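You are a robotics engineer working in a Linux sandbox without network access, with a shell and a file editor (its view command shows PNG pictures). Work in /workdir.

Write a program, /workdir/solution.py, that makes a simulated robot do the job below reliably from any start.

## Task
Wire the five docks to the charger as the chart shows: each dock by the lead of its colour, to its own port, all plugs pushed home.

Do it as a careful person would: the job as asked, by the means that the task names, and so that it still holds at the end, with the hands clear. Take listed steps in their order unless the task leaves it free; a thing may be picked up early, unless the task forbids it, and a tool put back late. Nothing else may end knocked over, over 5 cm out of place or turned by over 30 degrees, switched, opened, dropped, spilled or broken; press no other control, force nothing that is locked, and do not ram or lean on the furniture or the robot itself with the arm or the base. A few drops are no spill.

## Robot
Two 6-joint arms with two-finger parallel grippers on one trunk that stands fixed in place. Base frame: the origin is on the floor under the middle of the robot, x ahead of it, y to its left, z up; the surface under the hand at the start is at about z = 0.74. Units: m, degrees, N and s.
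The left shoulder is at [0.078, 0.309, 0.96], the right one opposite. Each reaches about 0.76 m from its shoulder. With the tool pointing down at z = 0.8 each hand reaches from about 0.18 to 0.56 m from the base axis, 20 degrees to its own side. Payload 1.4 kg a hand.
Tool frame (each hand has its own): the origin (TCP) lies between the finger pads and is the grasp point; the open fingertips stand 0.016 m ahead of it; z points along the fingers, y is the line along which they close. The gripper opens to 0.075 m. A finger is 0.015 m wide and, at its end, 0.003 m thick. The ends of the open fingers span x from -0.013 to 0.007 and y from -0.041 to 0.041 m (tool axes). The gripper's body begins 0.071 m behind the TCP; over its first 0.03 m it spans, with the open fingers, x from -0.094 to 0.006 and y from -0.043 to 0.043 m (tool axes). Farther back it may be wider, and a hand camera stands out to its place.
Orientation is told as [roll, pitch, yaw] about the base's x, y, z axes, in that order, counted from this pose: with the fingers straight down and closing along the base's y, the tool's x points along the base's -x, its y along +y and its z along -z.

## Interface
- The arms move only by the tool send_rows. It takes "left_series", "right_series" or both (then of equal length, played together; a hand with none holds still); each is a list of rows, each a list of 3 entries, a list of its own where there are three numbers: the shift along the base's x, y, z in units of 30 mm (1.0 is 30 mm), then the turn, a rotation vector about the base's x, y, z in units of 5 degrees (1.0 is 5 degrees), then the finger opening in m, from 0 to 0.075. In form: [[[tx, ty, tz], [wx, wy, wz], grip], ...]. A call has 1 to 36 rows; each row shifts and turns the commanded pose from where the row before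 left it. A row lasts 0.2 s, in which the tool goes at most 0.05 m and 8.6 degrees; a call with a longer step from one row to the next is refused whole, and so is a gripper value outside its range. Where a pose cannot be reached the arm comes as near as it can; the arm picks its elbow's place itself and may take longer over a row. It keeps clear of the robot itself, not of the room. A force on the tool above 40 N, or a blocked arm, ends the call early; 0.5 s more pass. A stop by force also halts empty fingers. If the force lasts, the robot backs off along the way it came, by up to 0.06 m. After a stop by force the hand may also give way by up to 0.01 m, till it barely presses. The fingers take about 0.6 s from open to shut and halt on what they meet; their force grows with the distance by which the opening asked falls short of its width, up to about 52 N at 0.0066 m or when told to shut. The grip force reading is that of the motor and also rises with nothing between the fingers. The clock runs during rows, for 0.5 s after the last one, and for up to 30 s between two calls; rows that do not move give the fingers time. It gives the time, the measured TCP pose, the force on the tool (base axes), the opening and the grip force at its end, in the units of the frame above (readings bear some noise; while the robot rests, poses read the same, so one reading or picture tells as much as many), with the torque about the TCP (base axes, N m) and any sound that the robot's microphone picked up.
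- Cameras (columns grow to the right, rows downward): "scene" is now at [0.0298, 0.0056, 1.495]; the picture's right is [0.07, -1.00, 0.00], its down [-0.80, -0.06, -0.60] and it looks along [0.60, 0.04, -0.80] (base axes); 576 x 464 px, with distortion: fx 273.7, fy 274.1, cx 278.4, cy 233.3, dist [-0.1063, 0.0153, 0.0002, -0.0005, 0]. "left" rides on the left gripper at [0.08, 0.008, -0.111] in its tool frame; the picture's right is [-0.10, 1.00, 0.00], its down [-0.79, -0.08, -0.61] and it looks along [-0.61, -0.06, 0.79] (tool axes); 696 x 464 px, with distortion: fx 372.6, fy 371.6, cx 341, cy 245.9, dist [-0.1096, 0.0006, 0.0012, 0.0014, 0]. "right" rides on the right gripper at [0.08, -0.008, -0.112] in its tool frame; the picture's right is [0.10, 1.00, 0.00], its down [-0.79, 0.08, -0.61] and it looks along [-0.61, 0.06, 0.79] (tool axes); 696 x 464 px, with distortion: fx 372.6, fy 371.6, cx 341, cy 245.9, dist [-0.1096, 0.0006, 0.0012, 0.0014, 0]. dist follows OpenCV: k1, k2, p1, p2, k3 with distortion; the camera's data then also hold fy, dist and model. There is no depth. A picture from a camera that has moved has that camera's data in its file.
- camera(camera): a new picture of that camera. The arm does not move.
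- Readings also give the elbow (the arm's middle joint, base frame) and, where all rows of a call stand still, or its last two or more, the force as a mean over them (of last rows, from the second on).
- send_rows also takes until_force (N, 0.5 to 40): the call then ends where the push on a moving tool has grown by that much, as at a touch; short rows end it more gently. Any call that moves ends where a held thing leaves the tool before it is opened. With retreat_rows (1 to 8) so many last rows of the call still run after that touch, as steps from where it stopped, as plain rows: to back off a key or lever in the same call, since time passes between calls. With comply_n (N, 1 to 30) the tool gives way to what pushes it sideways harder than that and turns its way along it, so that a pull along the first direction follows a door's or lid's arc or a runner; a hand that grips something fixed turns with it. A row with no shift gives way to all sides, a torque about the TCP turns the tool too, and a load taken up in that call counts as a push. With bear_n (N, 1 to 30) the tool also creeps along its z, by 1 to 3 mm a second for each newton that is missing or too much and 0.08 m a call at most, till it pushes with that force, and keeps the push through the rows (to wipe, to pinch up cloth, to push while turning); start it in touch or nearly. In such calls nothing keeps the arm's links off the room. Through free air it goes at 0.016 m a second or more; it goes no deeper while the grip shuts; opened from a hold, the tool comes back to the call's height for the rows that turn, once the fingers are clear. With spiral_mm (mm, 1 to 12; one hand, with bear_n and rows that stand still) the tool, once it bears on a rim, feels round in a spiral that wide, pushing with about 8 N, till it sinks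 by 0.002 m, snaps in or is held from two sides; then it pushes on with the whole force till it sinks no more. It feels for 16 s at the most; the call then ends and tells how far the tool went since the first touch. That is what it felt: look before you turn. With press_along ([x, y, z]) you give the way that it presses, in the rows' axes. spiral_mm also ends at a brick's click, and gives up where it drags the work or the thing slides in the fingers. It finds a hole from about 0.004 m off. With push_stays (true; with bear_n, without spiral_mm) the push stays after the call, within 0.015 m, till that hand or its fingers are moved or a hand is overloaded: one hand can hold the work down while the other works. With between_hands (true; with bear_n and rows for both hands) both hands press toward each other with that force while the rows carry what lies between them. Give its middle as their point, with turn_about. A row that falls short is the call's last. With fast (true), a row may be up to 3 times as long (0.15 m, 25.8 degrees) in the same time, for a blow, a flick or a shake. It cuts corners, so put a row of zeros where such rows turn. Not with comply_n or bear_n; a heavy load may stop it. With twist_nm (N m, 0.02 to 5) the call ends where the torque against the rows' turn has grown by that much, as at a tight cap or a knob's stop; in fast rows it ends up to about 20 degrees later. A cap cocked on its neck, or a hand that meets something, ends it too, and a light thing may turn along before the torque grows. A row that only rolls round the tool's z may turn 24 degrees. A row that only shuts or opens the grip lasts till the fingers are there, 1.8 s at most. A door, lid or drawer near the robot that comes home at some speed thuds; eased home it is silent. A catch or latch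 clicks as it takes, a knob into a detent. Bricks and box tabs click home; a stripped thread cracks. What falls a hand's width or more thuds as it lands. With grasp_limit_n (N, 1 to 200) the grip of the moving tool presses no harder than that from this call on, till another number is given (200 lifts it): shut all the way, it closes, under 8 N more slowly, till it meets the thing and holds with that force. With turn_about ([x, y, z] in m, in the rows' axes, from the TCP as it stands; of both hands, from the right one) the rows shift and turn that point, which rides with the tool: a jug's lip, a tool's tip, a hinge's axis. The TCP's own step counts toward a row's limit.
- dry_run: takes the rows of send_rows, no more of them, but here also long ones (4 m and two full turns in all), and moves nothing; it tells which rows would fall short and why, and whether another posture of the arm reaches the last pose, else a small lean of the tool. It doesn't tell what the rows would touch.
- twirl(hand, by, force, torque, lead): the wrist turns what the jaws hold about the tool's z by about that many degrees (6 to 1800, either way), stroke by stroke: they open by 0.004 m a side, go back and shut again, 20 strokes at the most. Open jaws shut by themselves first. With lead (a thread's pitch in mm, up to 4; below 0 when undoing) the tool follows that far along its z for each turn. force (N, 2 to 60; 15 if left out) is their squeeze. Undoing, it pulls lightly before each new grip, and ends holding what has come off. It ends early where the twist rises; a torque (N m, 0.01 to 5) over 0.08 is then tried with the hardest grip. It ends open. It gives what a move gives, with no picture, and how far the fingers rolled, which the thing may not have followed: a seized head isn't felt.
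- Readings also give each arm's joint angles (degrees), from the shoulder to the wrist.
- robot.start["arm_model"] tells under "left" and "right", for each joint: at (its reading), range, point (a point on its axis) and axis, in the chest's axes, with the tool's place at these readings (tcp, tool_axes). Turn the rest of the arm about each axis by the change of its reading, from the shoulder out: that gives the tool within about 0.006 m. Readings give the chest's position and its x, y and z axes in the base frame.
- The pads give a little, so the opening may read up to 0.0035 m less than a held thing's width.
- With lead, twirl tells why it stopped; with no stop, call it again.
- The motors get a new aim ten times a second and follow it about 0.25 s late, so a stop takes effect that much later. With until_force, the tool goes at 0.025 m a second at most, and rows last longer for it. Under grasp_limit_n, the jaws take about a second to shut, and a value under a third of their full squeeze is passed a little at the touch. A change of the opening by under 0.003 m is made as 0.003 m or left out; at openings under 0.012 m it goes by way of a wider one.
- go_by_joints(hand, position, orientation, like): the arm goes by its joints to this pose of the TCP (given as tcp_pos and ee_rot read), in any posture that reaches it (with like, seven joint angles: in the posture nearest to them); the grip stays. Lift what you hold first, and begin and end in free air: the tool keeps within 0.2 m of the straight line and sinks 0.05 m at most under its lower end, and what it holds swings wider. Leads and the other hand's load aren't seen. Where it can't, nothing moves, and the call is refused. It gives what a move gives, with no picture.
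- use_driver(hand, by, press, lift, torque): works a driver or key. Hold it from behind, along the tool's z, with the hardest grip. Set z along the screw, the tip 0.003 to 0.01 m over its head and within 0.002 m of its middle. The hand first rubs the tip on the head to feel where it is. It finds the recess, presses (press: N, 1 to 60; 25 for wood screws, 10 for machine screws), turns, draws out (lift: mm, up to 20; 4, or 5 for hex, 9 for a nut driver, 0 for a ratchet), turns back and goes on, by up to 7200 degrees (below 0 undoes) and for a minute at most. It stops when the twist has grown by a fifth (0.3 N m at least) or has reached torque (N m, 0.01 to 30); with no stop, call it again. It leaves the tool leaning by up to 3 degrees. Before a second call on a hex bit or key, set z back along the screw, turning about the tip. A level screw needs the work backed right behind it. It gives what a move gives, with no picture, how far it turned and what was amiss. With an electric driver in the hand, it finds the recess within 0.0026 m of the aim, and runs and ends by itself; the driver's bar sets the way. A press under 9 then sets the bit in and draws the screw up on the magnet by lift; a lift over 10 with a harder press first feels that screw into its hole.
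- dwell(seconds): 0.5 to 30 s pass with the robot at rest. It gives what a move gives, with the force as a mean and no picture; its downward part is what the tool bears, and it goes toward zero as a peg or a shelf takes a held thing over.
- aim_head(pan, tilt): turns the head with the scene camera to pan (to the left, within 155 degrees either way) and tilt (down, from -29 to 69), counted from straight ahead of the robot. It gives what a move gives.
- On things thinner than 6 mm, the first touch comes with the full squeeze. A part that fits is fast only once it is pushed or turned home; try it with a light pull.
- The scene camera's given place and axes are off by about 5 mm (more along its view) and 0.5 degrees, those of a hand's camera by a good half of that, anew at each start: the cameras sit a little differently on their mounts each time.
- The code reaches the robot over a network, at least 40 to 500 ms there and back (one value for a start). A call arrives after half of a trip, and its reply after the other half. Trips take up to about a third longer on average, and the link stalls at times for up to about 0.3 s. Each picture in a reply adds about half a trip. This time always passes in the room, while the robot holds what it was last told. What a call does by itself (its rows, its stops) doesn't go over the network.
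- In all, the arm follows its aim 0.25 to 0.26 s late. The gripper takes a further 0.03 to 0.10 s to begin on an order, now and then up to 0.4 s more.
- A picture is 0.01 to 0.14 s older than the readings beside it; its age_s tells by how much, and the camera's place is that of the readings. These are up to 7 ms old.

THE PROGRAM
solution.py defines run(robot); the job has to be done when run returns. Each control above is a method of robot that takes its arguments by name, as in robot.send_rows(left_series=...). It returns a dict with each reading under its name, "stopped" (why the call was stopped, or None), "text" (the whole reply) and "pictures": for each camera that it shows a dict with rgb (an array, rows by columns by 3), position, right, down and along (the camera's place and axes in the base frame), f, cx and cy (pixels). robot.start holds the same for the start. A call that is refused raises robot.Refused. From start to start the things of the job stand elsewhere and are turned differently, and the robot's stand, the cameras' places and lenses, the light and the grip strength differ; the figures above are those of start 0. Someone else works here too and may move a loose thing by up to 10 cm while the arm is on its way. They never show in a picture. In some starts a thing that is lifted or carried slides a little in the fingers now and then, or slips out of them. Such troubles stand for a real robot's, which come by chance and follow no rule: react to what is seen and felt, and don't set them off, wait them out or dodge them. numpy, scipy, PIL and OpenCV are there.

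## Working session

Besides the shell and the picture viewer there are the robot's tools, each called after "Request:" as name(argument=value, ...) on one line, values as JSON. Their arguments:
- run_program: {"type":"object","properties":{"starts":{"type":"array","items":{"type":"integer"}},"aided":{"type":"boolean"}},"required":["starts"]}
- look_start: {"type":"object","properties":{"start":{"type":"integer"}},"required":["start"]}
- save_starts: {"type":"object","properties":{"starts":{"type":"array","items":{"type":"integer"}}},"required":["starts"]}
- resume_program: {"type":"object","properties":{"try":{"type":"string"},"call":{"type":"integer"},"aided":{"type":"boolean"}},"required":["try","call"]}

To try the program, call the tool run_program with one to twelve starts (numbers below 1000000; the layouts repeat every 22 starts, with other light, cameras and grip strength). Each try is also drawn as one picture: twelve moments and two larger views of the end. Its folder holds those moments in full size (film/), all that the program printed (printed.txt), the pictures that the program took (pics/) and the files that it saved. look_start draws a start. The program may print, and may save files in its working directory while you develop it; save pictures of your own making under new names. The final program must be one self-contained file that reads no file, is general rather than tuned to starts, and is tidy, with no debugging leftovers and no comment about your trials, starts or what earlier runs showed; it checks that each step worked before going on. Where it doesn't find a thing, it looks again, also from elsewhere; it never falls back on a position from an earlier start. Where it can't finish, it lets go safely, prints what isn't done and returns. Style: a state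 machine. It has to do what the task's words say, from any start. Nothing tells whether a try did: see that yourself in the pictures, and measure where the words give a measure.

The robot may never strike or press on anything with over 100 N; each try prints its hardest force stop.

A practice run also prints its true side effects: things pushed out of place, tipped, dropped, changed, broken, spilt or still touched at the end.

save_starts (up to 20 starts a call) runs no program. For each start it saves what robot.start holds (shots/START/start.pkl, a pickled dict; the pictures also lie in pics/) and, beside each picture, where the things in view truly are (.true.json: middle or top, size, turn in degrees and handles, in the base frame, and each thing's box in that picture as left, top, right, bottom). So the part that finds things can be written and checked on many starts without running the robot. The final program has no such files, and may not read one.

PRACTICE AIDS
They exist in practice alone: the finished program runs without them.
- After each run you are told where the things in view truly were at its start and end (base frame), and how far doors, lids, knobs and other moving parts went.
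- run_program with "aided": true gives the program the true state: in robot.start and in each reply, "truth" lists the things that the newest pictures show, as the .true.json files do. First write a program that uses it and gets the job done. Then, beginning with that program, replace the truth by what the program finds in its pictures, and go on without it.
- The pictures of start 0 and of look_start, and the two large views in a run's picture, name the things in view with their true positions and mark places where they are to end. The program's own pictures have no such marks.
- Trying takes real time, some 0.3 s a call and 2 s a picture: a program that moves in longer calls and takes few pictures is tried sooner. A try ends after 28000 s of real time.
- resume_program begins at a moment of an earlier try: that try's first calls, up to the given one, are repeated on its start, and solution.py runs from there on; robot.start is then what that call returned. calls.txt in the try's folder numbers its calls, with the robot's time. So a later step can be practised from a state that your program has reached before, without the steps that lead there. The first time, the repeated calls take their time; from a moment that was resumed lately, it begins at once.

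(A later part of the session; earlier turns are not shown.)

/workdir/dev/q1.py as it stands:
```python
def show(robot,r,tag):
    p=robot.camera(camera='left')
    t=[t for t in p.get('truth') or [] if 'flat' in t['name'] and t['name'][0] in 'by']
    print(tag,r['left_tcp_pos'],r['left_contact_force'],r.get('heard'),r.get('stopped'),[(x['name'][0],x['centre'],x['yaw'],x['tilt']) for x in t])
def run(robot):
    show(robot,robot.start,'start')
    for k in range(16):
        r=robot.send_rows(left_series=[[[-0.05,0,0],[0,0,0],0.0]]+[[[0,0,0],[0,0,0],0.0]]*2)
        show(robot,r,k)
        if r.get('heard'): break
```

Request:
run_program(starts=[724,725,726,727,728,729,730,731,732,733,734,735], aided=false)

```text
start 724: the program ran to its end; ended at 1017 s after 488 calls; force stops 2, the hardest at 40 N; side effects: none; picture: runs/088_start724/film.png
truly, at the start (base frame, m): blue lead middle [0.433, 0.131, 0.742]; blue flat plug middle [0.426, 0.377, 0.745], turned 2.0 degrees; blue small plug middle [0.44, -0.115, 0.745], turned -178.0 degrees; green lead middle [0.336, 0.054, 0.743]; green flat plug middle [0.328, 0.301, 0.746], turned 2.0 degrees; green small plug middle [0.336, -0.19, 0.745], turned 178.0 degrees; pink lead middle [0.516, 0.023, 0.742]; pink small plug middle [0.462, -0.217, 0.745], turned 167.0 degrees; yellow lead middle [0.373, 0.047, 0.742]; yellow flat plug middle [0.383, 0.29, 0.745], turned 5.0 degrees; yellow small plug middle [0.369, -0.198, 0.745], turned 178.0 degrees; red lead middle [0.359, 0.143, 0.743]; red flat plug middle [0.328, 0.385, 0.745], turned 8.0 degrees; red small plug middle [0.4, -0.097, 0.745], turned -168.0 degrees; cordless flosser middle [0.533, 0.39, 0.881], turned -90.0 degrees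; cordless foot file middle [0.533, -0.29, 0.86], turned -90.0 degrees
truly, at the end (base frame, m): blue lead middle [0.427, 0.292, 0.755]; blue flat plug middle [0.551, 0.131, 0.774], turned -90.0 degrees; blue small plug middle [0.471, 0.48, 0.774], turned -89.0 degrees; green lead middle [0.396, 0.255, 0.759]; green flat plug middle [0.551, 0.167, 0.774], turned -90.0 degrees; green small plug middle [0.47, 0.39, 0.774], turned -90.0 degrees; pink lead middle [0.435, -0.022, 0.752]; pink flat plug middle [0.551, 0.059, 0.773], turned -90.0 degrees; pink small plug middle [0.551, -0.15, 0.773], turned -90.0 degrees; yellow lead middle [0.449, -0.093, 0.757]; yellow flat plug middle [0.551, 0.095, 0.774], turned -90.0 degrees; yellow small plug middle [0.471, -0.29, 0.774], turned -91.0 degrees; red lead middle [0.45, -0.173, 0.759]; red flat plug middle [0.551, 0.023, 0.774], turned -89.0 degrees; red small plug middle [0.47, -0.379, 0.774], turned -92.0 degrees; cordless toothbrush middle [0.533, 0.48, 0.883], turned -90.0 degrees
chart: the blue lead joins dock 1 and port 2, from the left
chart: the green lead joins dock 2 and port 1, from the left
chart: the pink lead joins dock 3 and port 4, from the left
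chart: the red lead joins dock 5 and port 5, from the left
chart: the yellow lead joins dock 4 and port 3, from the left
the red lead's dock plug is home
the yellow lead's dock plug is home
the pink lead's dock plug is home
the red lead's charger plug is home
grasp: something is in the fingers' way at the yellow lead's charger plug
the yellow lead's charger plug is home
the pink lead's charger plug is home
the blue lead's dock plug is home
the blue lead's charger plug is home
the green lead's dock plug is home
the green lead's charger plug is home
all five docks are wired

start 725: the program ran to its end; ended at 911 s after 418 calls; force stops 2, the hardest at 40 N; side effects: none; picture: runs/088_start725/film.png
truly, at the start (base frame, m): blue lead middle [0.322, 0.057, 0.742]; blue flat plug middle [0.285, 0.299, 0.745], turned 7.0 degrees; blue small plug middle [0.353, -0.186, 0.745], turned -176.0 degrees; green lead middle [0.229, -0.109, 0.742]; green flat plug middle [0.224, 0.137, 0.745], turned 1.0 degrees; green small plug middle [0.234, -0.353, 0.745], turned -179.0 degrees; pink lead middle [0.367, -0.062, 0.742]; pink flat plug middle [0.381, 0.184, 0.745], turned -3.0 degrees; pink small plug middle [0.355, -0.308, 0.745], turned 176.0 degrees; yellow lead middle [0.307, 0.013, 0.743]; yellow flat plug middle [0.333, 0.255, 0.745], turned -5.0 degrees; yellow small plug middle [0.279, -0.229, 0.745], turned 174.0 degrees; red lead middle [0.3, -0.09, 0.744]; red flat plug middle [0.302, 0.15, 0.748], turned -6.0 degrees; red small plug middle [0.293, -0.329, 0.745], turned 174.0 degrees; cordless face brush middle [0.513, -0.25, 0.865], turned -90.0 degrees
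truly, at the end (base frame, m): blue lead middle [0.366, 0.214, 0.752]; blue flat plug middle [0.451, 0.031, 0.773], turned 90.0 degrees; blue small plug middle [0.371, 0.38, 0.774], turned -89.0 degrees; green lead middle [0.297, 0.156, 0.758]; green flat plug middle [0.451, 0.067, 0.774], turned -90.0 degrees; green small plug middle [0.37, 0.29, 0.774], turned -90.0 degrees; pink lead middle [0.33, -0.135, 0.754]; pink flat plug middle [0.451, -0.041, 0.774], turned -90.0 degrees; pink small plug middle [0.451, -0.25, 0.774], turned -90.0 degrees; yellow lead middle [0.34, -0.19, 0.757]; yellow flat plug middle [0.451, -0.005, 0.774], turned -90.0 degrees; yellow small plug middle [0.371, -0.39, 0.774], turned -91.0 degrees; red lead middle [0.349, -0.273, 0.766]; red flat plug middle [0.451, -0.077, 0.774], turned -89.0 degrees; red small plug middle [0.37, -0.479, 0.774], turned -91.0 degrees; cordless nail buffer middle [0.433, -0.48, 0.861], turned -90.0 degrees
chart: the blue lead joins dock 1 and port 2, from the left
chart: the green lead joins dock 2 and port 1, from the left
chart: the pink lead joins dock 3 and port 4, from the left
chart: the red lead joins dock 5 and port 5, from the left
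chart: the yellow lead joins dock 4 and port 3, from the left
the red lead's dock plug is home
the yellow lead's dock plug is home
the pink lead's dock plug is home
the red lead's charger plug is home
the yellow lead's charger plug is home
the pink lead's charger plug is home
the blue lead's dock plug is home
the blue lead's charger plug is home
the green lead's dock plug is home
grasp: the fingers closed to 0.0202 m on the green lead's charger plug
grasp: the fingers closed to 0.0 m on the green lead's charger plug
the green lead's charger plug is home
all five docks are wired

start 726: the program ran to its end; ended at 843 s after 359 calls; force stops 0; side effects: none; picture: runs/088_start726/film.png
truly, at the start (base frame, m): blue lead middle [0.449, -0.026, 0.743]; blue flat plug middle [0.45, 0.218, 0.745], turned -1.0 degrees; blue small plug middle [0.456, -0.27, 0.746], turned -178.0 degrees; green lead middle [0.451, -0.186, 0.744]; green flat plug middle [0.519, 0.048, 0.746], turned -17.0 degrees; green small plug middle [0.393, -0.422, 0.745], turned 166.0 degrees; pink lead middle [0.514, -0.037, 0.742]; pink flat plug middle [0.516, 0.209, 0.745], turned 0.0 degrees; pink small plug middle [0.511, -0.283, 0.745], turned 180.0 degrees; yellow lead middle [0.332, -0.012, 0.742]; yellow flat plug middle [0.344, 0.234, 0.745], turned -3.0 degrees; yellow small plug middle [0.32, -0.258, 0.745], turned 177.0 degrees; red lead middle [0.389, -0.079, 0.742]; red flat plug middle [0.402, 0.167, 0.745], turned -3.0 degrees; red small plug middle [0.377, -0.323, 0.745], turned 177.0 degrees; cordless foot file middle [0.533, -0.39, 0.86], turned -90.0 degrees
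truly, at the end (base frame, m): blue lead middle [0.429, 0.202, 0.755]; blue flat plug middle [0.551, 0.031, 0.774], turned 90.0 degrees; blue small plug middle [0.471, 0.38, 0.774], turned -90.0 degrees; green lead middle [0.396, 0.159, 0.757]; green flat plug middle [0.551, 0.067, 0.773], turned -90.0 degrees; green small plug middle [0.47, 0.29, 0.774], turned -90.0 degrees; pink lead middle [0.431, -0.132, 0.753]; pink flat plug middle [0.551, -0.041, 0.774], turned -90.0 degrees; pink small plug middle [0.551, -0.25, 0.774], turned -90.0 degrees; yellow lead middle [0.441, -0.191, 0.757]; yellow flat plug middle [0.551, -0.005, 0.774], turned -90.0 degrees; yellow small plug middle [0.471, -0.39, 0.774], turned -90.0 degrees; red lead middle [0.452, -0.274, 0.761]; red flat plug middle [0.551, -0.077, 0.774], turned -90.0 degrees; red small plug middle [0.47, -0.479, 0.774], turned -92.0 degrees; cordless nail buffer middle [0.533, -0.48, 0.861], turned -90.0 degrees
chart: the blue lead joins dock 1 and port 2, from the left
chart: the green lead joins dock 2 and port 1, from the left
chart: the pink lead joins dock 3 and port 4, from the left
chart: the red lead joins dock 5 and port 5, from the left
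chart: the yellow lead joins dock 4 and port 3, from the left
the red lead's dock plug is home
the yellow lead's dock plug is home
the pink lead's dock plug is home
the red lead's charger plug is home
the yellow lead's charger plug is home
the pink lead's charger plug is home
the blue lead's dock plug is home
the blue lead's charger plug is home
the green lead's dock plug is home
the green lead's charger plug is home
all five docks are wired

start 727: the program ran to its end; ended at 866 s after 383 calls; force stops 0; side effects: none; picture: runs/088_start727/film.png
truly, at the start (base frame, m): blue lead middle [0.378, -0.005, 0.742]; blue flat plug middle [0.368, 0.24, 0.745], turned 2.0 degrees; blue small plug middle [0.388, -0.251, 0.745], turned -178.0 degrees; green lead middle [0.285, -0.116, 0.742]; green flat plug middle [0.306, 0.128, 0.745], turned -3.0 degrees; green small plug middle [0.27, -0.36, 0.745], turned 175.0 degrees; pink lead middle [0.44, -0.035, 0.742]; pink flat plug middle [0.448, 0.211, 0.745], turned -2.0 degrees; pink small plug middle [0.433, -0.281, 0.745], turned 178.0 degrees; yellow lead middle [0.292, -0.004, 0.743]; yellow flat plug middle [0.274, 0.235, 0.745], turned -3.0 degrees; yellow small plug middle [0.313, -0.243, 0.745], turned 180.0 degrees; red lead middle [0.349, -0.084, 0.742]; red flat plug middle [0.349, 0.162, 0.745], turned 0.0 degrees; red small plug middle [0.349, -0.329, 0.745], turned -180.0 degrees; cordless face brush middle [0.563, -0.25, 0.865], turned -90.0 degrees
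truly, at the end (base frame, m): blue lead middle [0.379, 0.203, 0.755]; blue flat plug middle [0.501, 0.031, 0.773], turned 89.0 degrees; blue small plug middle [0.421, 0.38, 0.773], turned -89.0 degrees; green lead middle [0.345, 0.158, 0.757]; green flat plug middle [0.501, 0.067, 0.773], turned -90.0 degrees; green small plug middle [0.419, 0.29, 0.773], turned -89.0 degrees; pink lead middle [0.38, -0.136, 0.753]; pink flat plug middle [0.501, -0.041, 0.774], turned -90.0 degrees; pink small plug middle [0.501, -0.25, 0.774], turned -90.0 degrees; yellow lead middle [0.391, -0.191, 0.757]; yellow flat plug middle [0.501, -0.005, 0.774], turned -90.0 degrees; yellow small plug middle [0.421, -0.39, 0.774], turned -91.0 degrees; red lead middle [0.402, -0.274, 0.762]; red flat plug middle [0.501, -0.077, 0.774], turned -89.0 degrees; red small plug middle [0.42, -0.479, 0.774], turned -91.0 degrees; cordless nail buffer middle [0.483, -0.48, 0.861], turned -90.0 degrees
chart: the blue lead joins dock 1 and port 2, from the left
chart: the green lead joins dock 2 and port 1, from the left
chart: the pink lead joins dock 3 and port 4, from the left
chart: the red lead joins dock 5 and port 5, from the left
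chart: the yellow lead joins dock 4 and port 3, from the left
the red lead's dock plug is home
the pink lead's dock plug is home
the red lead's charger plug is home
the yellow lead's dock plug is home
the yellow lead's charger plug is home
the pink lead's charger plug is home
the blue lead's dock plug is home
the blue lead's charger plug is home
the green lead's dock plug is home
the green lead's charger plug is home
all five docks are wired

start 728: the program ran to its end; ended at 1328 s after 582 calls; force stops 1, the hardest at 40 N; side effects: none; picture: runs/088_start728/film.png
truly, at the start (base frame, m): blue lead middle [0.498, 0.06, 0.742]; blue flat plug middle [0.543, 0.302, 0.745], turned -5.0 degrees; blue small plug middle [0.452, -0.183, 0.745], turned 171.0 degrees; green lead middle [0.326, 0.146, 0.742]; green flat plug middle [0.32, 0.392, 0.745], turned 1.0 degrees; green small plug middle [0.332, -0.099, 0.745], turned -179.0 degrees; pink lead middle [0.502, 0.096, 0.743]; pink flat plug middle [0.473, 0.335, 0.745], turned 5.0 degrees; pink small plug middle [0.516, -0.142, 0.745], turned 174.0 degrees; yellow lead middle [0.365, 0.18, 0.742]; yellow flat plug middle [0.359, 0.426, 0.745], turned 1.0 degrees; yellow small plug middle [0.371, -0.066, 0.745], turned -179.0 degrees; red lead middle [0.41, 0.11, 0.742]; red flat plug middle [0.409, 0.356, 0.745], turned 0.0 degrees; red small plug middle [0.41, -0.135, 0.745], turned -180.0 degrees; cordless foot file middle [0.533, -0.24, 0.86], turned -90.0 degrees
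truly, at the end (base frame, m): blue lead middle [0.427, 0.35, 0.756]; blue flat plug middle [0.551, 0.181, 0.774], turned 90.0 degrees; blue small plug middle [0.471, 0.53, 0.774], turned -89.0 degrees; green lead middle [0.394, 0.324, 0.755]; green flat plug middle [0.551, 0.217, 0.774], turned -90.0 degrees; green small plug middle [0.469, 0.44, 0.774], turned -90.0 degrees; pink lead middle [0.43, 0.017, 0.753]; pink flat plug middle [0.551, 0.109, 0.773], turned -90.0 degrees; pink small plug middle [0.551, -0.1, 0.774], turned -90.0 degrees; yellow lead middle [0.441, -0.041, 0.757]; yellow flat plug middle [0.551, 0.145, 0.774], turned -89.0 degrees; yellow small plug middle [0.471, -0.24, 0.774], turned -91.0 degrees; red lead middle [0.451, -0.123, 0.761]; red flat plug middle [0.551, 0.073, 0.774], turned -89.0 degrees; red small plug middle [0.47, -0.329, 0.774], turned -93.0 degrees; cordless toothbrush middle [0.533, 0.53, 0.883], turned -90.0 degrees
chart: the blue lead joins dock 1 and port 2, from the left
chart: the green lead joins dock 2 and port 1, from the left
chart: the pink lead joins dock 3 and port 4, from the left
chart: the red lead joins dock 5 and port 5, from the left
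chart: the yellow lead joins dock 4 and port 3, from the left
the red lead's dock plug is home
grasp: a pose is out of reach
the pink lead's dock plug is home
the yellow lead's dock plug is home
the red lead's charger plug is home
the yellow lead's charger plug is home
the pink lead's charger plug is home
the blue lead's dock plug is home
the blue lead's charger plug is home
the green lead's dock plug is home
align: the green lead's charger plug does not come to its socket
the green lead's charger plug is not home
the green lead's dock plug is in, to be looked at
the green lead's charger plug is home
all five docks are wired

start 729: the program ran to its end; ended at 1153 s after 515 calls; force stops 0; side effects: none; picture: runs/088_start729/film.png
truly, at the start (base frame, m): blue lead middle [0.387, 0.136, 0.742]; blue flat plug middle [0.378, 0.382, 0.745], turned 2.0 degrees; blue small plug middle [0.394, -0.11, 0.745], turned -178.0 degrees; green lead middle [0.294, -0.012, 0.742]; green flat plug middle [0.288, 0.234, 0.745], turned 2.0 degrees; green small plug middle [0.301, -0.256, 0.745], turned -178.0 degrees; pink lead middle [0.442, 0.018, 0.742]; pink flat plug middle [0.457, 0.264, 0.745], turned -3.0 degrees; pink small plug middle [0.427, -0.227, 0.745], turned 177.0 degrees; yellow lead middle [0.363, 0.132, 0.745]; yellow flat plug middle [0.33, 0.368, 0.745], turned 6.0 degrees; yellow small plug middle [0.336, -0.096, 0.746], turned 162.0 degrees; red lead middle [0.361, -0.041, 0.742]; red flat plug middle [0.361, 0.197, 0.745], turned -3.0 degrees; red small plug middle [0.375, -0.28, 0.745], turned -178.0 degrees; cordless flosser middle [0.483, 0.39, 0.881], turned -90.0 degrees
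truly, at the end (base frame, m): blue lead middle [0.381, 0.307, 0.757]; blue flat plug middle [0.501, 0.131, 0.774], turned -90.0 degrees; blue small plug middle [0.421, 0.48, 0.774], turned -89.0 degrees; green lead middle [0.345, 0.259, 0.757]; green flat plug middle [0.501, 0.167, 0.773], turned -90.0 degrees; green small plug middle [0.42, 0.39, 0.773], turned -90.0 degrees; pink lead middle [0.38, -0.037, 0.753]; pink flat plug middle [0.501, 0.059, 0.773], turned -90.0 degrees; pink small plug middle [0.501, -0.15, 0.774], turned -90.0 degrees; yellow lead middle [0.39, -0.091, 0.756]; yellow flat plug middle [0.501, 0.095, 0.774], turned -89.0 degrees; yellow small plug middle [0.421, -0.29, 0.774], turned -91.0 degrees; red lead middle [0.402, -0.174, 0.761]; red flat plug middle [0.501, 0.023, 0.774], turned -89.0 degrees; red small plug middle [0.42, -0.379, 0.774], turned -91.0 degrees; cordless toothbrush middle [0.483, 0.48, 0.883], turned -90.0 degrees
chart: the blue lead joins dock 1 and port 2, from the left
chart: the green lead joins dock 2 and port 1, from the left
chart: the pink lead joins dock 3 and port 4, from the left
chart: the red lead joins dock 5 and port 5, from the left
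chart: the yellow lead joins dock 4 and port 3, from the left
the red lead's dock plug is home
the pink lead's dock plug is home
the red lead's charger plug is home
the yellow lead's dock plug is home
grasp: something is in the fingers' way at the yellow lead's charger plug
the yellow lead's charger plug is home
the pink lead's charger plug is home
the blue lead's dock plug is home
grasp: the blue lead's charger plug does not lie where it was seen
the blue lead's charger plug is home
the green lead's dock plug is home
the green lead's charger plug is home
all five docks are wired

start 730: the program ran to its end; ended at 1195 s after 552 calls; force stops 0; side effects: none; picture: runs/088_start730/film.png
truly, at the start (base frame, m): blue lead middle [0.358, -0.039, 0.742]; blue flat plug middle [0.354, 0.207, 0.745], turned 1.0 degrees; blue small plug middle [0.361, -0.285, 0.745], turned -179.0 degrees; green lead middle [0.263, -0.189, 0.742]; green flat plug middle [0.237, 0.055, 0.745], turned 7.0 degrees; green small plug middle [0.287, -0.433, 0.745], turned -176.0 degrees; pink lead middle [0.43, -0.059, 0.742]; pink flat plug middle [0.456, 0.186, 0.745], turned -6.0 degrees; pink small plug middle [0.404, -0.303, 0.745], turned 174.0 degrees; yellow lead middle [0.3, -0.113, 0.745]; yellow flat plug middle [0.286, 0.13, 0.745], turned 16.0 degrees; yellow small plug middle [0.268, -0.355, 0.745], turned 176.0 degrees; red lead middle [0.284, -0.009, 0.742]; red flat plug middle [0.235, 0.229, 0.745], turned 10.0 degrees; red small plug middle [0.328, -0.246, 0.745], turned -170.0 degrees; cordless face brush middle [0.513, -0.25, 0.865], turned -90.0 degrees
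truly, at the end (base frame, m): blue lead middle [0.34, 0.203, 0.756]; blue flat plug middle [0.451, 0.031, 0.774], turned -90.0 degrees; blue small plug middle [0.371, 0.38, 0.774], turned -89.0 degrees; green lead middle [0.295, 0.159, 0.757]; green flat plug middle [0.451, 0.067, 0.773], turned -89.0 degrees; green small plug middle [0.369, 0.29, 0.773], turned -89.0 degrees; pink lead middle [0.415, -0.116, 0.753]; pink flat plug middle [0.451, -0.041, 0.773], turned -90.0 degrees; pink small plug middle [0.451, -0.25, 0.774], turned -90.0 degrees; yellow lead middle [0.349, -0.192, 0.756]; yellow flat plug middle [0.45, -0.006, 0.773], turned -87.0 degrees; yellow small plug middle [0.371, -0.39, 0.774], turned -91.0 degrees; red lead middle [0.347, -0.273, 0.764]; red flat plug middle [0.451, -0.077, 0.774], turned -90.0 degrees; red small plug middle [0.37, -0.48, 0.774], turned -92.0 degrees; cordless nail buffer middle [0.433, -0.48, 0.861], turned -90.0 degrees
chart: the blue lead joins dock 1 and port 2, from the left
chart: the green lead joins dock 2 and port 1, from the left
chart: the pink lead joins dock 3 and port 4, from the left
chart: the red lead joins dock 5 and port 5, from the left
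chart: the yellow lead joins dock 4 and port 3, from the left
the yellow lead's dock plug is home
the red lead's dock plug is home
the pink lead's dock plug is home
the yellow lead's charger plug is in, to be looked at
the yellow lead's charger plug is not home
the yellow lead's charger plug is in, to be looked at
the yellow lead's charger plug is not home
the yellow lead's charger plug is in, to be looked at
the red lead's charger plug is home
the pink lead's charger plug is home
the blue lead's dock plug is home
the blue lead's charger plug is home
the green lead's dock plug is home
the green lead's charger plug is home
all five docks are wired

start 731: the program ran to its end; ended at 1038 s after 394 calls; force stops 1, the hardest at 40 N; side effects: none; picture: runs/088_start731/film.png
truly, at the start (base frame, m): blue lead middle [0.515, -0.065, 0.743]; blue flat plug middle [0.563, 0.176, 0.745], turned -3.0 degrees; blue small plug middle [0.451, -0.302, 0.745], turned 170.0 degrees; green lead middle [0.35, -0.114, 0.742]; green flat plug middle [0.358, 0.132, 0.745], turned -2.0 degrees; green small plug middle [0.341, -0.359, 0.745], turned 178.0 degrees; pink lead middle [0.504, -0.042, 0.742]; pink flat plug middle [0.515, 0.197, 0.745], turned -5.0 degrees; pink small plug middle [0.492, -0.281, 0.745], turned 169.0 degrees; yellow lead middle [0.407, 0.081, 0.743]; yellow flat plug middle [0.425, 0.323, 0.745], turned -5.0 degrees; yellow small plug middle [0.394, -0.16, 0.745], turned -179.0 degrees; red lead middle [0.417, -0.061, 0.743]; red flat plug middle [0.433, 0.178, 0.745], turned -3.0 degrees; red small plug middle [0.405, -0.302, 0.745], turned 176.0 degrees; cordless toothbrush middle [0.533, 0.38, 0.883], turned -90.0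 degrees
truly, at the end (base frame, m): blue lead middle [0.425, 0.192, 0.756]; blue flat plug middle [0.551, 0.031, 0.774], turned -91.0 degrees; blue small plug middle [0.471, 0.38, 0.774], turned -89.0 degrees; green lead middle [0.396, 0.155, 0.76]; green flat plug middle [0.551, 0.067, 0.774], turned -90.0 degrees; green small plug middle [0.469, 0.29, 0.774], turned -90.0 degrees; pink lead middle [0.43, -0.135, 0.753]; pink flat plug middle [0.551, -0.041, 0.774], turned -90.0 degrees; pink small plug middle [0.551, -0.25, 0.774], turned -90.0 degrees; yellow lead middle [0.441, -0.191, 0.757]; yellow flat plug middle [0.551, -0.005, 0.774], turned -90.0 degrees; yellow small plug middle [0.471, -0.39, 0.774], turned -91.0 degrees; red lead middle [0.453, -0.274, 0.762]; red flat plug middle [0.551, -0.077, 0.774], turned -90.0 degrees; red small plug middle [0.47, -0.48, 0.774], turned -91.0 degrees; cordless nail buffer middle [0.533, -0.48, 0.861], turned -90.0 degrees
chart: the blue lead joins dock 1 and port 2, from the left
chart: the green lead joins dock 2 and port 1, from the left
chart: the pink lead joins dock 3 and port 4, from the left
chart: the red lead joins dock 5 and port 5, from the left
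chart: the yellow lead joins dock 4 and port 3, from the left
the red lead's dock plug is home
the yellow lead's dock plug is home
the pink lead's dock plug is home
the red lead's charger plug is home
the yellow lead's charger plug is home
the pink lead's charger plug is home
the blue lead's dock plug is home
the blue lead's charger plug is home
the green lead's dock plug is home
the green lead's charger plug is home
all five docks are wired

start 732: the program ran to its end; ended at 965 s after 421 calls; force stops 0; side effects: none; picture: runs/088_start732/film.png
truly, at the start (base frame, m): blue lead middle [0.431, -0.095, 0.742]; blue flat plug middle [0.485, 0.142, 0.745], turned -10.0 degrees; blue small plug middle [0.38, -0.334, 0.745], turned 168.0 degrees; green lead middle [0.273, 0.021, 0.742]; green flat plug middle [0.276, 0.267, 0.745], turned -1.0 degrees; green small plug middle [0.27, -0.224, 0.745], turned 179.0 degrees; pink lead middle [0.503, 0.057, 0.742]; pink flat plug middle [0.559, 0.295, 0.745], turned -15.0 degrees; pink small plug middle [0.472, -0.186, 0.745], turned 176.0 degrees; yellow lead middle [0.317, 0.089, 0.742]; yellow flat plug middle [0.294, 0.334, 0.745], turned 5.0 degrees; yellow small plug middle [0.339, -0.157, 0.745], turned -175.0 degrees; red lead middle [0.433, -0.002, 0.744]; red flat plug middle [0.474, 0.234, 0.745], turned -11.0 degrees; red small plug middle [0.415, -0.243, 0.747], turned 173.0 degrees; cordless face brush middle [0.563, -0.2, 0.865], turned -90.0 degrees
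truly, at the end (base frame, m): blue lead middle [0.375, 0.242, 0.755]; blue flat plug middle [0.501, 0.081, 0.774], turned -91.0 degrees; blue small plug middle [0.421, 0.43, 0.774], turned -89.0 degrees; green lead middle [0.346, 0.206, 0.759]; green flat plug middle [0.501, 0.117, 0.773], turned -90.0 degrees; green small plug middle [0.42, 0.34, 0.774], turned -90.0 degrees; pink lead middle [0.38, -0.086, 0.753]; pink flat plug middle [0.501, 0.009, 0.773], turned -90.0 degrees; pink small plug middle [0.501, -0.2, 0.774], turned -90.0 degrees; yellow lead middle [0.39, -0.141, 0.757]; yellow flat plug middle [0.501, 0.045, 0.774], turned -89.0 degrees; yellow small plug middle [0.421, -0.339, 0.774], turned -91.0 degrees; red lead middle [0.401, -0.225, 0.761]; red flat plug middle [0.501, -0.027, 0.774], turned -88.0 degrees; red small plug middle [0.42, -0.429, 0.774], turned -91.0 degrees; cordless toothbrush middle [0.483, 0.43, 0.883], turned -90.0 degrees
chart: the blue lead joins dock 1 and port 2, from the left
chart: the green lead joins dock 2 and port 1, from the left
chart: the pink lead joins dock 3 and port 4, from the left
chart: the red lead joins dock 5 and port 5, from the left
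chart: the yellow lead joins dock 4 and port 3, from the left
the red lead's dock plug is home
the pink lead's dock plug is home
the red lead's charger plug is home
the yellow lead's dock plug is home
the yellow lead's charger plug is home
the pink lead's charger plug is home
the blue lead's dock plug is home
the blue lead's charger plug is home
the green lead's dock plug is home
the green lead's charger plug is home
all five docks are wired

start 733: the program ran to its end; ended at 1301 s after 506 calls; force stops 0; side effects: none; picture: runs/088_start733/film.png
truly, at the start (base frame, m): blue lead middle [0.403, 0.07, 0.742]; blue flat plug middle [0.403, 0.316, 0.745], turned 0.0 degrees; blue small plug middle [0.403, -0.176, 0.745], turned -180.0 degrees; green lead middle [0.309, -0.032, 0.742]; green flat plug middle [0.308, 0.213, 0.745], turned 1.0 degrees; green small plug middle [0.315, -0.277, 0.745], turned -179.0 degrees; pink lead middle [0.467, 0.037, 0.742]; pink flat plug middle [0.446, 0.282, 0.745], turned 5.0 degrees; pink small plug middle [0.487, -0.209, 0.745], turned -175.0 degrees; yellow lead middle [0.38, 0.178, 0.744]; yellow flat plug middle [0.375, 0.421, 0.745], turned 4.0 degrees; yellow small plug middle [0.329, -0.055, 0.745], turned 155.0 degrees; red lead middle [0.332, 0.057, 0.748]; red flat plug middle [0.361, 0.298, 0.748], turned 56.0 degrees; red small plug middle [0.347, -0.187, 0.746], turned -128.0 degrees; cordless flosser middle [0.483, 0.39, 0.881], turned -90.0 degrees
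truly, at the end (base frame, m): blue lead middle [0.375, 0.292, 0.755]; blue flat plug middle [0.501, 0.131, 0.774], turned -90.0 degrees; blue small plug middle [0.421, 0.48, 0.773], turned -89.0 degrees; green lead middle [0.346, 0.254, 0.759]; green flat plug middle [0.501, 0.167, 0.774], turned -90.0 degrees; green small plug middle [0.42, 0.389, 0.774], turned -89.0 degrees; pink lead middle [0.38, -0.035, 0.754]; pink flat plug middle [0.501, 0.059, 0.774], turned -90.0 degrees; pink small plug middle [0.501, -0.15, 0.774], turned -91.0 degrees; yellow lead middle [0.39, -0.091, 0.757]; yellow flat plug middle [0.501, 0.095, 0.774], turned -89.0 degrees; yellow small plug middle [0.421, -0.29, 0.774], turned -91.0 degrees; red lead middle [0.402, -0.175, 0.765]; red flat plug middle [0.501, 0.023, 0.773], turned 91.0 degrees; red small plug middle [0.42, -0.379, 0.774], turned 88.0 degrees; cordless toothbrush middle [0.483, 0.48, 0.883], turned -90.0 degrees
chart: the blue lead joins dock 1 and port 2, from the left
chart: the green lead joins dock 2 and port 1, from the left
chart: the pink lead joins dock 3 and port 4, from the left
chart: the red lead joins dock 5 and port 5, from the left
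chart: the yellow lead joins dock 4 and port 3, from the left
grasp: the fingers closed to 0.0101 m on the red lead's dock plug
the red lead's dock plug is home
grasp: something is in the fingers' way at the yellow lead's dock plug
the yellow lead's dock plug is home
the pink lead's dock plug is home
the red lead's charger plug is home
the yellow lead's charger plug is home
the pink lead's charger plug is home
the blue lead's dock plug is home
the blue lead's charger plug is home
the green lead's dock plug is home
the green lead's charger plug is home
all five docks are wired

start 734: the program ran to its end; ended at 844 s after 381 calls; force stops 0; side effects: none; picture: runs/088_start734/film.png
truly, at the start (base frame, m): blue lead middle [0.406, 0.111, 0.742]; blue flat plug middle [0.403, 0.357, 0.745], turned 1.0 degrees; blue small plug middle [0.409, -0.135, 0.745], turned -179.0 degrees; green lead middle [0.32, 0.006, 0.742]; green flat plug middle [0.265, 0.243, 0.745], turned 23.0 degrees; green small plug middle [0.35, -0.236, 0.745], turned -172.0 degrees; pink lead middle [0.462, 0.104, 0.742]; pink flat plug middle [0.465, 0.35, 0.745], turned -1.0 degrees; pink small plug middle [0.459, -0.142, 0.745], turned 179.0 degrees; yellow lead middle [0.319, 0.126, 0.743]; yellow flat plug middle [0.301, 0.368, 0.745], turned 11.0 degrees; yellow small plug middle [0.324, -0.118, 0.745], turned -180.0 degrees; red lead middle [0.362, 0.105, 0.742]; red flat plug middle [0.364, 0.351, 0.745], turned 0.0 degrees; red small plug middle [0.361, -0.14, 0.745], turned 180.0 degrees; cordless flosser middle [0.483, 0.44, 0.881], turned -90.0 degrees
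truly, at the end (base frame, m): blue lead middle [0.375, 0.343, 0.754]; blue flat plug middle [0.501, 0.181, 0.774], turned -90.0 degrees; blue small plug middle [0.421, 0.53, 0.774], turned -89.0 degrees; green lead middle [0.346, 0.307, 0.759]; green flat plug middle [0.501, 0.217, 0.774], turned -90.0 degrees; green small plug middle [0.42, 0.44, 0.774], turned -90.0 degrees; pink lead middle [0.382, 0.023, 0.753]; pink flat plug middle [0.501, 0.109, 0.774], turned -90.0 degrees; pink small plug middle [0.501, -0.1, 0.774], turned -90.0 degrees; yellow lead middle [0.397, -0.039, 0.757]; yellow flat plug middle [0.501, 0.145, 0.774], turned -89.0 degrees; yellow small plug middle [0.421, -0.24, 0.774], turned -91.0 degrees; red lead middle [0.397, -0.123, 0.761]; red flat plug middle [0.501, 0.073, 0.774], turned -89.0 degrees; red small plug middle [0.42, -0.329, 0.774], turned -92.0 degrees; cordless toothbrush middle [0.483, 0.53, 0.883], turned -90.0 degrees
chart: the blue lead joins dock 1 and port 2, from the left
chart: the green lead joins dock 2 and port 1, from the left
chart: the pink lead joins dock 3 and port 4, from the left
chart: the red lead joins dock 5 and port 5, from the left
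chart: the yellow lead joins dock 4 and port 3, from the left
the red lead's dock plug is home
the yellow lead's dock plug is home
the pink lead's dock plug is home
the red lead's charger plug is home
the yellow lead's charger plug is home
the pink lead's charger plug is home
the blue lead's dock plug is home
the blue lead's charger plug is home
the green lead's dock plug is home
the green lead's charger plug is home
all five docks are wired

start 735: the program ran to its end; ended at 943 s after 406 calls; force stops 1, the hardest at 40 N; side effects: none; picture: runs/088_start735/film.png
truly, at the start (base frame, m): blue lead middle [0.33, 0.121, 0.742]; blue flat plug middle [0.291, 0.364, 0.745], turned 8.0 degrees; blue small plug middle [0.369, -0.122, 0.745], turned -171.0 degrees; green lead middle [0.251, 0.069, 0.743]; green flat plug middle [0.246, 0.313, 0.745], turned -1.0 degrees; green small plug middle [0.218, -0.167, 0.745], turned 157.0 degrees; pink lead middle [0.383, -0.025, 0.742]; pink flat plug middle [0.379, 0.221, 0.745], turned 1.0 degrees; pink small plug middle [0.386, -0.271, 0.745], turned -179.0 degrees; yellow lead middle [0.243, -0.028, 0.742]; yellow flat plug middle [0.222, 0.215, 0.745], turned 4.0 degrees; yellow small plug middle [0.261, -0.272, 0.745], turned 180.0 degrees; red lead middle [0.319, -0.027, 0.743]; red flat plug middle [0.33, 0.219, 0.746], turned -4.0 degrees; red small plug middle [0.319, -0.272, 0.745], turned -179.0 degrees; cordless face brush middle [0.513, -0.2, 0.865], turned -90.0 degrees
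truly, at the end (base frame, m): blue lead middle [0.323, 0.244, 0.756]; blue flat plug middle [0.451, 0.081, 0.773], turned -91.0 degrees; blue small plug middle [0.371, 0.43, 0.774], turned -89.0 degrees; green lead middle [0.296, 0.205, 0.76]; green flat plug middle [0.451, 0.117, 0.773], turned -90.0 degrees; green small plug middle [0.37, 0.34, 0.774], turned -90.0 degrees; pink lead middle [0.33, -0.086, 0.753]; pink flat plug middle [0.451, 0.009, 0.774], turned -90.0 degrees; pink small plug middle [0.451, -0.2, 0.774], turned -90.0 degrees; yellow lead middle [0.348, -0.14, 0.757]; yellow flat plug middle [0.451, 0.045, 0.774], turned -89.0 degrees; yellow small plug middle [0.371, -0.34, 0.774], turned -91.0 degrees; red lead middle [0.348, -0.223, 0.762]; red flat plug middle [0.451, -0.027, 0.774], turned -89.0 degrees; red small plug middle [0.37, -0.429, 0.774], turned -92.0 degrees; cordless toothbrush middle [0.433, 0.43, 0.883], turned -90.0 degrees
chart: the blue lead joins dock 1 and port 2, from the left
chart: the green lead joins dock 2 and port 1, from the left
chart: the pink lead joins dock 3 and port 4, from the left
chart: the red lead joins dock 5 and port 5, from the left
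chart: the yellow lead joins dock 4 and port 3, from the left
the red lead's dock plug is home
the yellow lead's dock plug is home
the pink lead's dock plug is home
the red lead's charger plug is home
the yellow lead's charger plug is home
the pink lead's charger plug is home
the blue lead's dock plug is home
the blue lead's charger plug is home
the green lead's dock plug is home
the green lead's charger plug is home
all five docks are wired
```

```bash
cd /workdir && python3 - <<'E'
L=[l.split() for l in open('runs/088_start730/calls.txt') if l[0].isdigit()]
p=0;out=[]
for n,t,_,c in L:
    t=float(t)
    if 380<t<760: out.append(f"{n}:{'C' if c=='camera' else c[0]}{t-p:.1f}")
    p=t
print(' '.join(out))
E
ls runs/088_start730/pics/*.png | sed 's/.*\///;s/.png//' | awk -F_ '$1>180 && $1<400' | tr '\n' ' '
```

```text
186:s3.0 187:C0.2 188:s2.7 189:s2.4 190:C0.1 191:s3.1 192:s2.5 193:C0.1 194:s5.1 195:s4.4 196:s1.2 197:s1.4 198:s2.0 199:s4.3 200:C0.1 201:s2.8 202:C0.2 203:s4.8 204:s2.0 205:C0.1 206:s2.4 207:s1.6 208:s2.0 209:s3.5 210:s2.2 211:s1.4 212:s2.0 213:s4.4 214:C0.2 215:s3.8 216:C0.1 217:s4.8 218:s2.0 219:C0.1 220:s2.5 221:s1.6 222:s2.0 223:s2.4 224:s2.2 225:s1.5 226:s2.0 227:s5.0 228:C0.1 229:s4.7 230:C0.1 231:s4.7 232:s2.0 233:C0.1 234:s2.4 235:s1.6 236:s2.0 237:s4.7 238:s2.2 239:s1.4 240:s2.0 241:s3.4 242:C0.1 243:s6.3 244:C0.1 245:s4.1 246:s2.0 247:C0.1 248:s2.5 249:s1.6 250:s2.0 251:s3.0 252:C0.1 253:s1.9 254:s2.4 255:C0.1 256:s4.6 257:C0.1 258:s4.9 259:C0.1 260:s4.9 261:C0.1 262:s3.1 263:C0.1 264:s5.0 265:C0.1 266:s3.0 267:C0.1 268:s1.5 269:s1.8 270:s2.1 271:g0.8 272:s5.4 273:s5.3 274:C0.1 275:s2.3 276:C0.0 277:s5.5 278:s5.5 279:s2.0 280:C0.3 281:s2.5 282:s1.6 283:s1.6 284:s4.2 285:C0.1 286:s4.9 287:C0.1 288:s4.9 289:C0.1 290:s3.0 291:C0.1 292:s5.1 293:C0.1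 294:s2.9 295:s4.4 296:s1.2 297:s1.8 298:s2.0 299:g0.9 300:s5.6 301:s5.2 302:C0.1 303:s2.3 304:C0.1 305:s5.5 306:s5.4 307:s2.1 308:C0.1 309:s2.4 310:s1.9 311:s1.6 312:s4.2 313:C0.1 314:s5.0 315:C0.1 316:s4.9 317:C0.1 318:s3.3 319:C0.1 320:s5.1 321:C0.1 322:s2.8 323:C0.1 324:s1.5 325:s1.9 326:s2.0 327:g0.8 328:s5.6 329:s5.3 330:C0.1 331:s5.4 332:C0.1 333:s5.3 334:C0.1 335:s5.2 336:s2.0 337:C0.1 338:s2.6 339:s1.6 340:s1.8 341:s2.0 342:s5.1 343:C0.1 344:s1.8 345:s2.4 346:C0.2 347:s2.1 348:s2.4 349:C0.1 350:s2.2 351:s2.4 352:C0.1 353:s2.2 354:s2.4 355:C0.1 356:s2.1 357:s2.4 358:C0.1
190_right 194_right 201_right 205_right 212_scene 214_right 217_right 223_right 226_right 229_right 237_scene 239_left 242_left 252_scene 254_left 257_left 267_scene 269_left 272_left 282_scene 284_left 287_left 292_left 295_left 298_left 300_left 302_left 304_left 306_left 308_left 316_right 318_right 322_left 328_left 330_left 332_left 334_left 336_left 346_right 348_right 352_left 358_left 360_left 362_left 364_left 366_left 368_left 376_right 378_scene 380_right 383_right 389_right 392_right 395_right 399_right 
```

View /workdir/runs/088_start728/film.png

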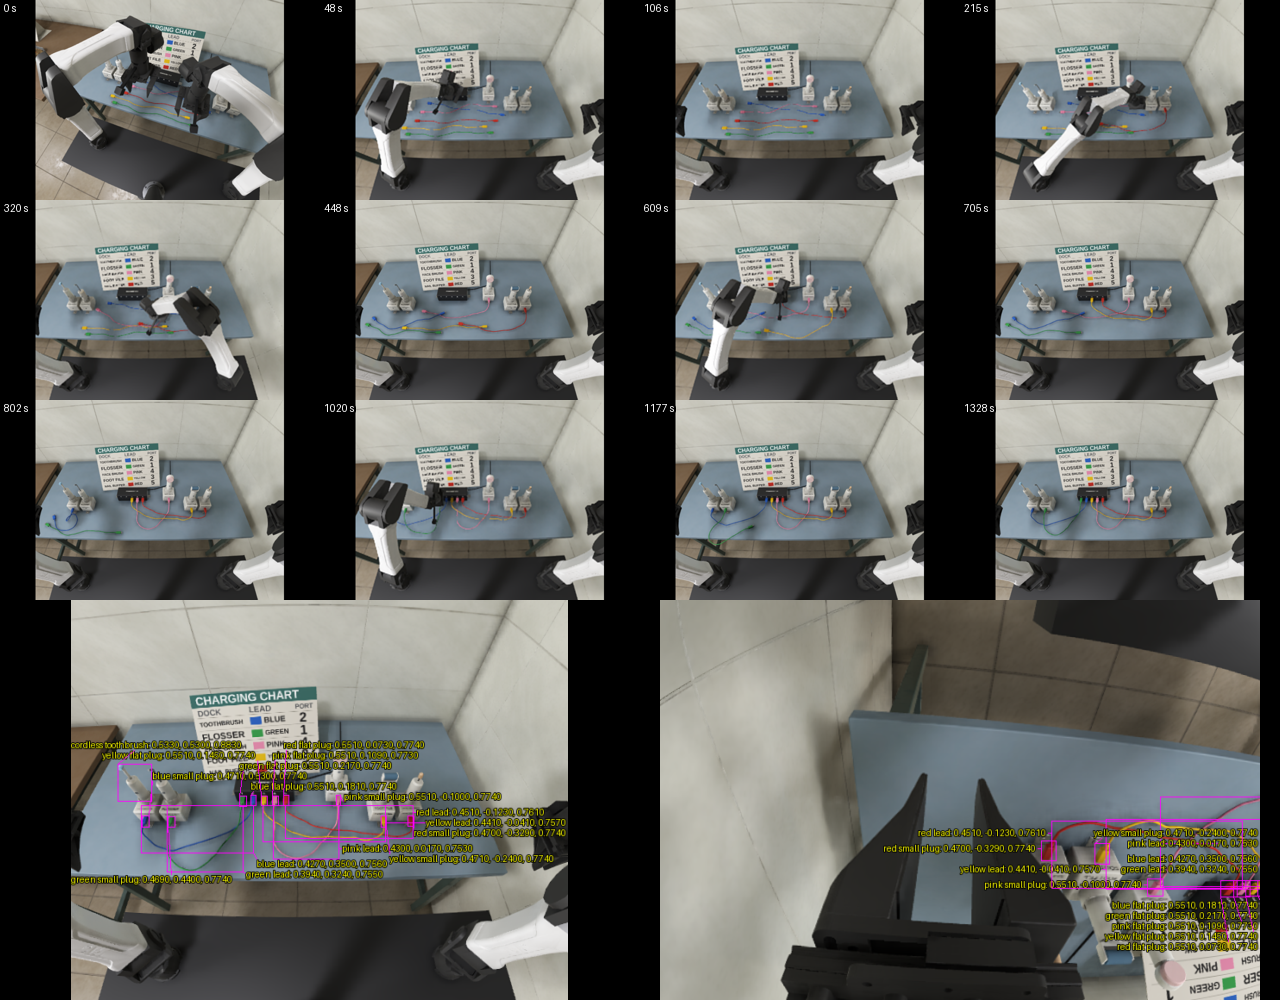

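```bash
cd /workdir && ls runs/088_start730/pics/*.png | sed 's/.*\///;s/.png//' | tail -n 14 | tr '\n' ' '; python3 - <<'E'
import cv2,numpy as np
ims=[]
for n in '295_left 298_left 308_left 318_right 328_left 336_left 348_right 368_left 376_right'.split():
    im=cv2.imread(f'runs/088_start730/pics/{n}.png')
    c=im[60:280,210:470]; c=(255*(c/255.)**0.7).astype(np.uint8); c=cv2.resize(c,None,fx=1.8,fy=1.8,interpolation=cv2.INTER_CUBIC)
    cv2.putText(c,n,(4,16),0,0.6,(0,255,255),1); ims.append(c)
cv2.imwrite('tmp/a.png',np.vstack([np.hstack(ims[i:i+3]) for i in (0,3,6)]))
E
```

```text
564_left 567_left 573_left 576_left 579_left 582_left 590_scene 592_right 594_right 596_right 598_right 601_left 603_left 605_scene 
```

View /workdir/tmp/a.png

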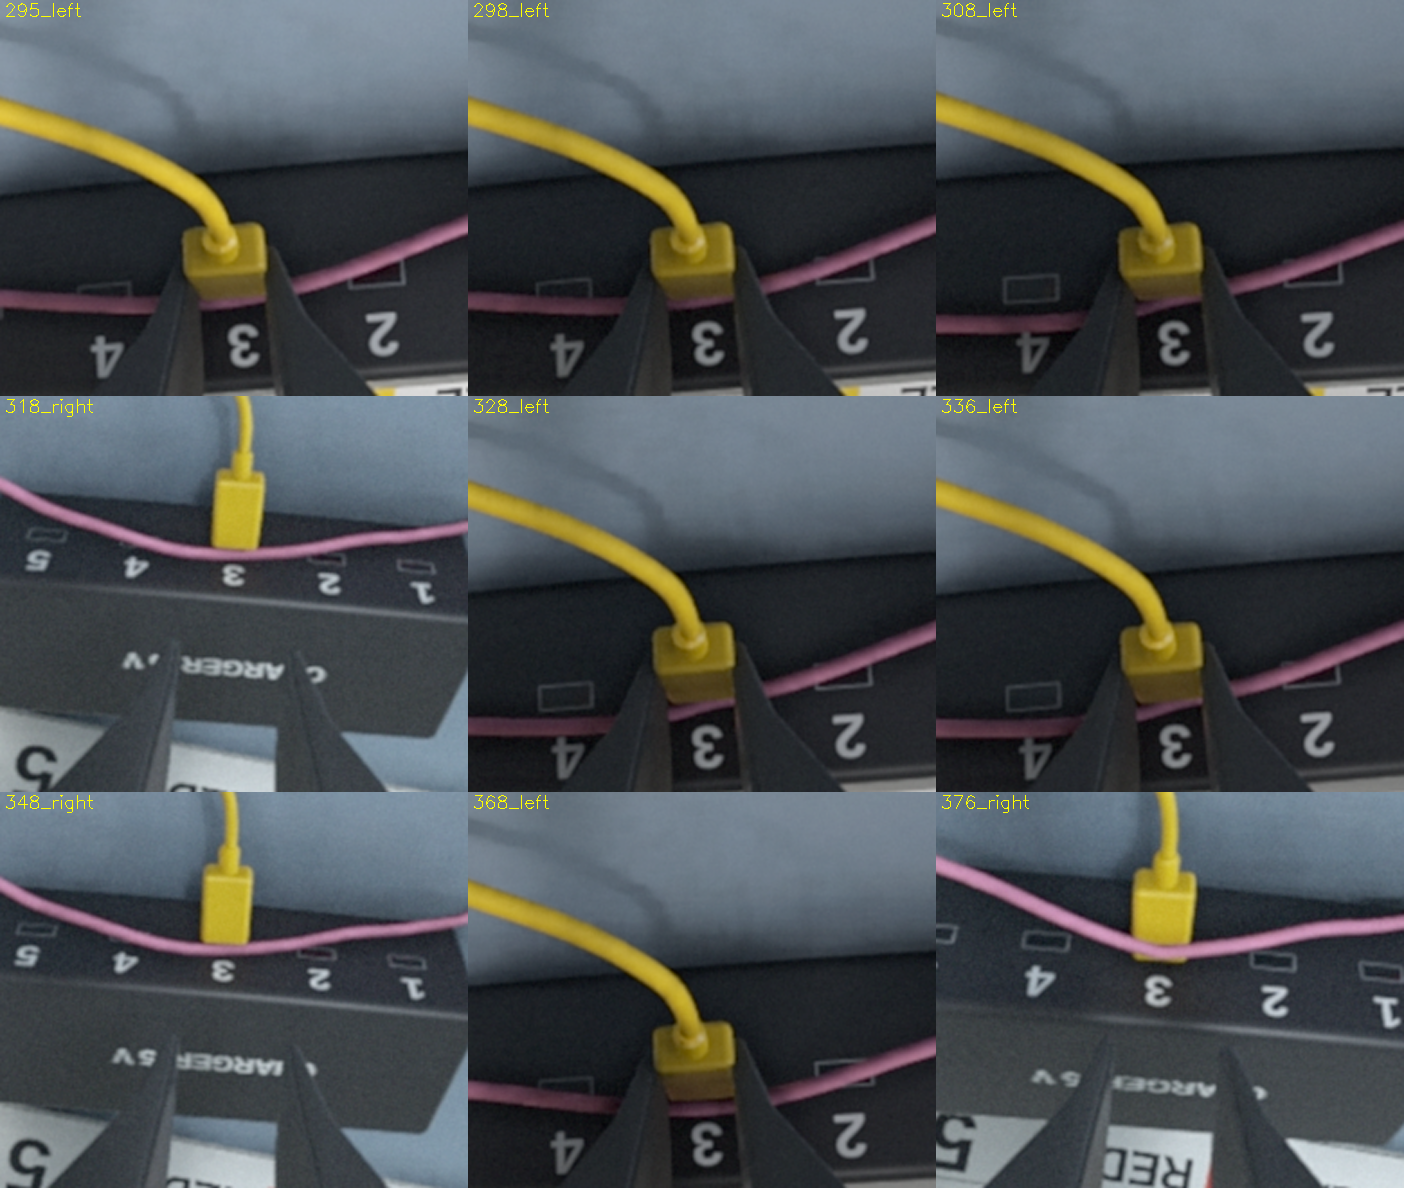

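```bash
cd /workdir && sed -e "s/in 'by'/in 'y'/" -e "s/range(16)/range(12)/" dev/q1.py > solution.py
```

```text
(no output)
```

Request:
resume_program(try="088_start730", call=324, aided=true)

```text
start 730: the program ran to its end; ended at 706 s after 25 calls; force stops 0; side effects: charge yellow lead a is still touched; charge pink lead is still touched; picture: runs/089_start730/film.png
truly, at the start (base frame, m): blue lead middle [0.358, -0.039, 0.742]; blue flat plug middle [0.354, 0.207, 0.745], turned 1.0 degrees; blue small plug middle [0.361, -0.285, 0.745], turned -179.0 degrees; green lead middle [0.263, -0.189, 0.742]; green flat plug middle [0.237, 0.055, 0.745], turned 7.0 degrees; green small plug middle [0.287, -0.433, 0.745], turned -176.0 degrees; pink lead middle [0.43, -0.059, 0.742]; pink flat plug middle [0.456, 0.186, 0.745], turned -6.0 degrees; pink small plug middle [0.404, -0.303, 0.745], turned 174.0 degrees; yellow lead middle [0.3, -0.113, 0.745]; yellow flat plug middle [0.286, 0.13, 0.745], turned 16.0 degrees; yellow small plug middle [0.268, -0.355, 0.745], turned 176.0 degrees; red lead middle [0.284, -0.009, 0.742]; red flat plug middle [0.235, 0.229, 0.745], turned 10.0 degrees; red small plug middle [0.328, -0.246, 0.745], turned -170.0 degrees; cordless face brush middle [0.513, -0.25, 0.865], turned -90.0 degrees
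truly, at the end (base frame, m): blue lead middle [0.326, 0.357, 0.742]; blue flat plug middle [0.315, 0.595, 0.745], turned -17.0 degrees; blue small plug middle [0.4, 0.125, 0.745], turned -155.0 degrees; green lead middle [0.267, 0.353, 0.742]; green flat plug middle [0.271, 0.596, 0.745], turned -1.0 degrees; green small plug middle [0.261, 0.111, 0.745], turned 177.0 degrees; pink lead middle [0.431, -0.054, 0.768]; pink flat plug middle [0.408, 0.176, 0.746], turned 29.0 degrees; pink small plug middle [0.451, -0.25, 0.774], turned -91.0 degrees; yellow lead middle [0.342, -0.194, 0.753]; yellow flat plug middle [0.45, -0.005, 0.773], turned -90.0 degrees; yellow small plug middle [0.371, -0.39, 0.774], turned -91.0 degrees; red lead middle [0.295, -0.284, 0.752]; red flat plug middle [0.28, -0.041, 0.745], turned 0.0 degrees; red small plug middle [0.37, -0.48, 0.774], turned -91.0 degrees; cordless nail buffer middle [0.433, -0.48, 0.861], turned -90.0 degrees
start [0.4407, -0.0048, 0.7845] [-4.4, 3.3, -1.8] None None [('y', [0.45, -0.005, 0.773], -90.0, 93)]
0 [0.4407, -0.0049, 0.7846] [-3.4, 1.1, -1.3] None None [('y', [0.45, -0.005, 0.773], -90.0, 93)]
1 [0.4407, -0.0049, 0.7846] [-2.1, -0.4, -1.4] None None [('y', [0.45, -0.005, 0.773], -90.0, 93)]
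2 [0.4405, -0.0052, 0.7847] [0.5, 0.2, -1.8] None None [('y', [0.45, -0.005, 0.773], -90.0, 93)]
3 [0.44, -0.0054, 0.7847] [0.6, -1.5, -2.9] None None [('y', [0.45, -0.005, 0.773], -90.0, 93)]
4 [0.4397, -0.0058, 0.7848] [2.9, -2.8, -1.7] None None [('y', [0.45, -0.005, 0.773], -90.0, 93)]
5 [0.4394, -0.0064, 0.7849] [5.5, -5.4, -2.8] None None [('y', [0.45, -0.005, 0.773], -90.0, 93)]
6 [0.439, -0.0068, 0.7849] [7.4, -5.9, -2.6] None None [('y', [0.45, -0.005, 0.773], -90.0, 93)]
7 [0.4391, -0.0066, 0.7846] [6.8, -7.2, -3.0] None None [('y', [0.45, -0.005, 0.773], -90.0, 93)]
8 [0.4386, -0.007, 0.7845] [8.1, -7.8, -3.4] None None [('y', [0.45, -0.005, 0.773], -90.0, 93)]
9 [0.4384, -0.0072, 0.7845] [9.0, -7.7, -4.0] None None [('y', [0.45, -0.005, 0.773], -90.0, 93)]
10 [0.4383, -0.0072, 0.7843] [9.6, -7.9, -5.3] None None [('y', [0.45, -0.005, 0.773], -90.0, 94)]
11 [0.4381, -0.0074, 0.7843] [9.7, -7.6, -5.5] None None [('y', [0.45, -0.005, 0.773], -90.0, 94)]
```

```bash
cd /workdir && cp tmp/final_086.py solution.py && cmp solution.py runs/088_start730/solution.py && echo restored
```

```text
restored
```

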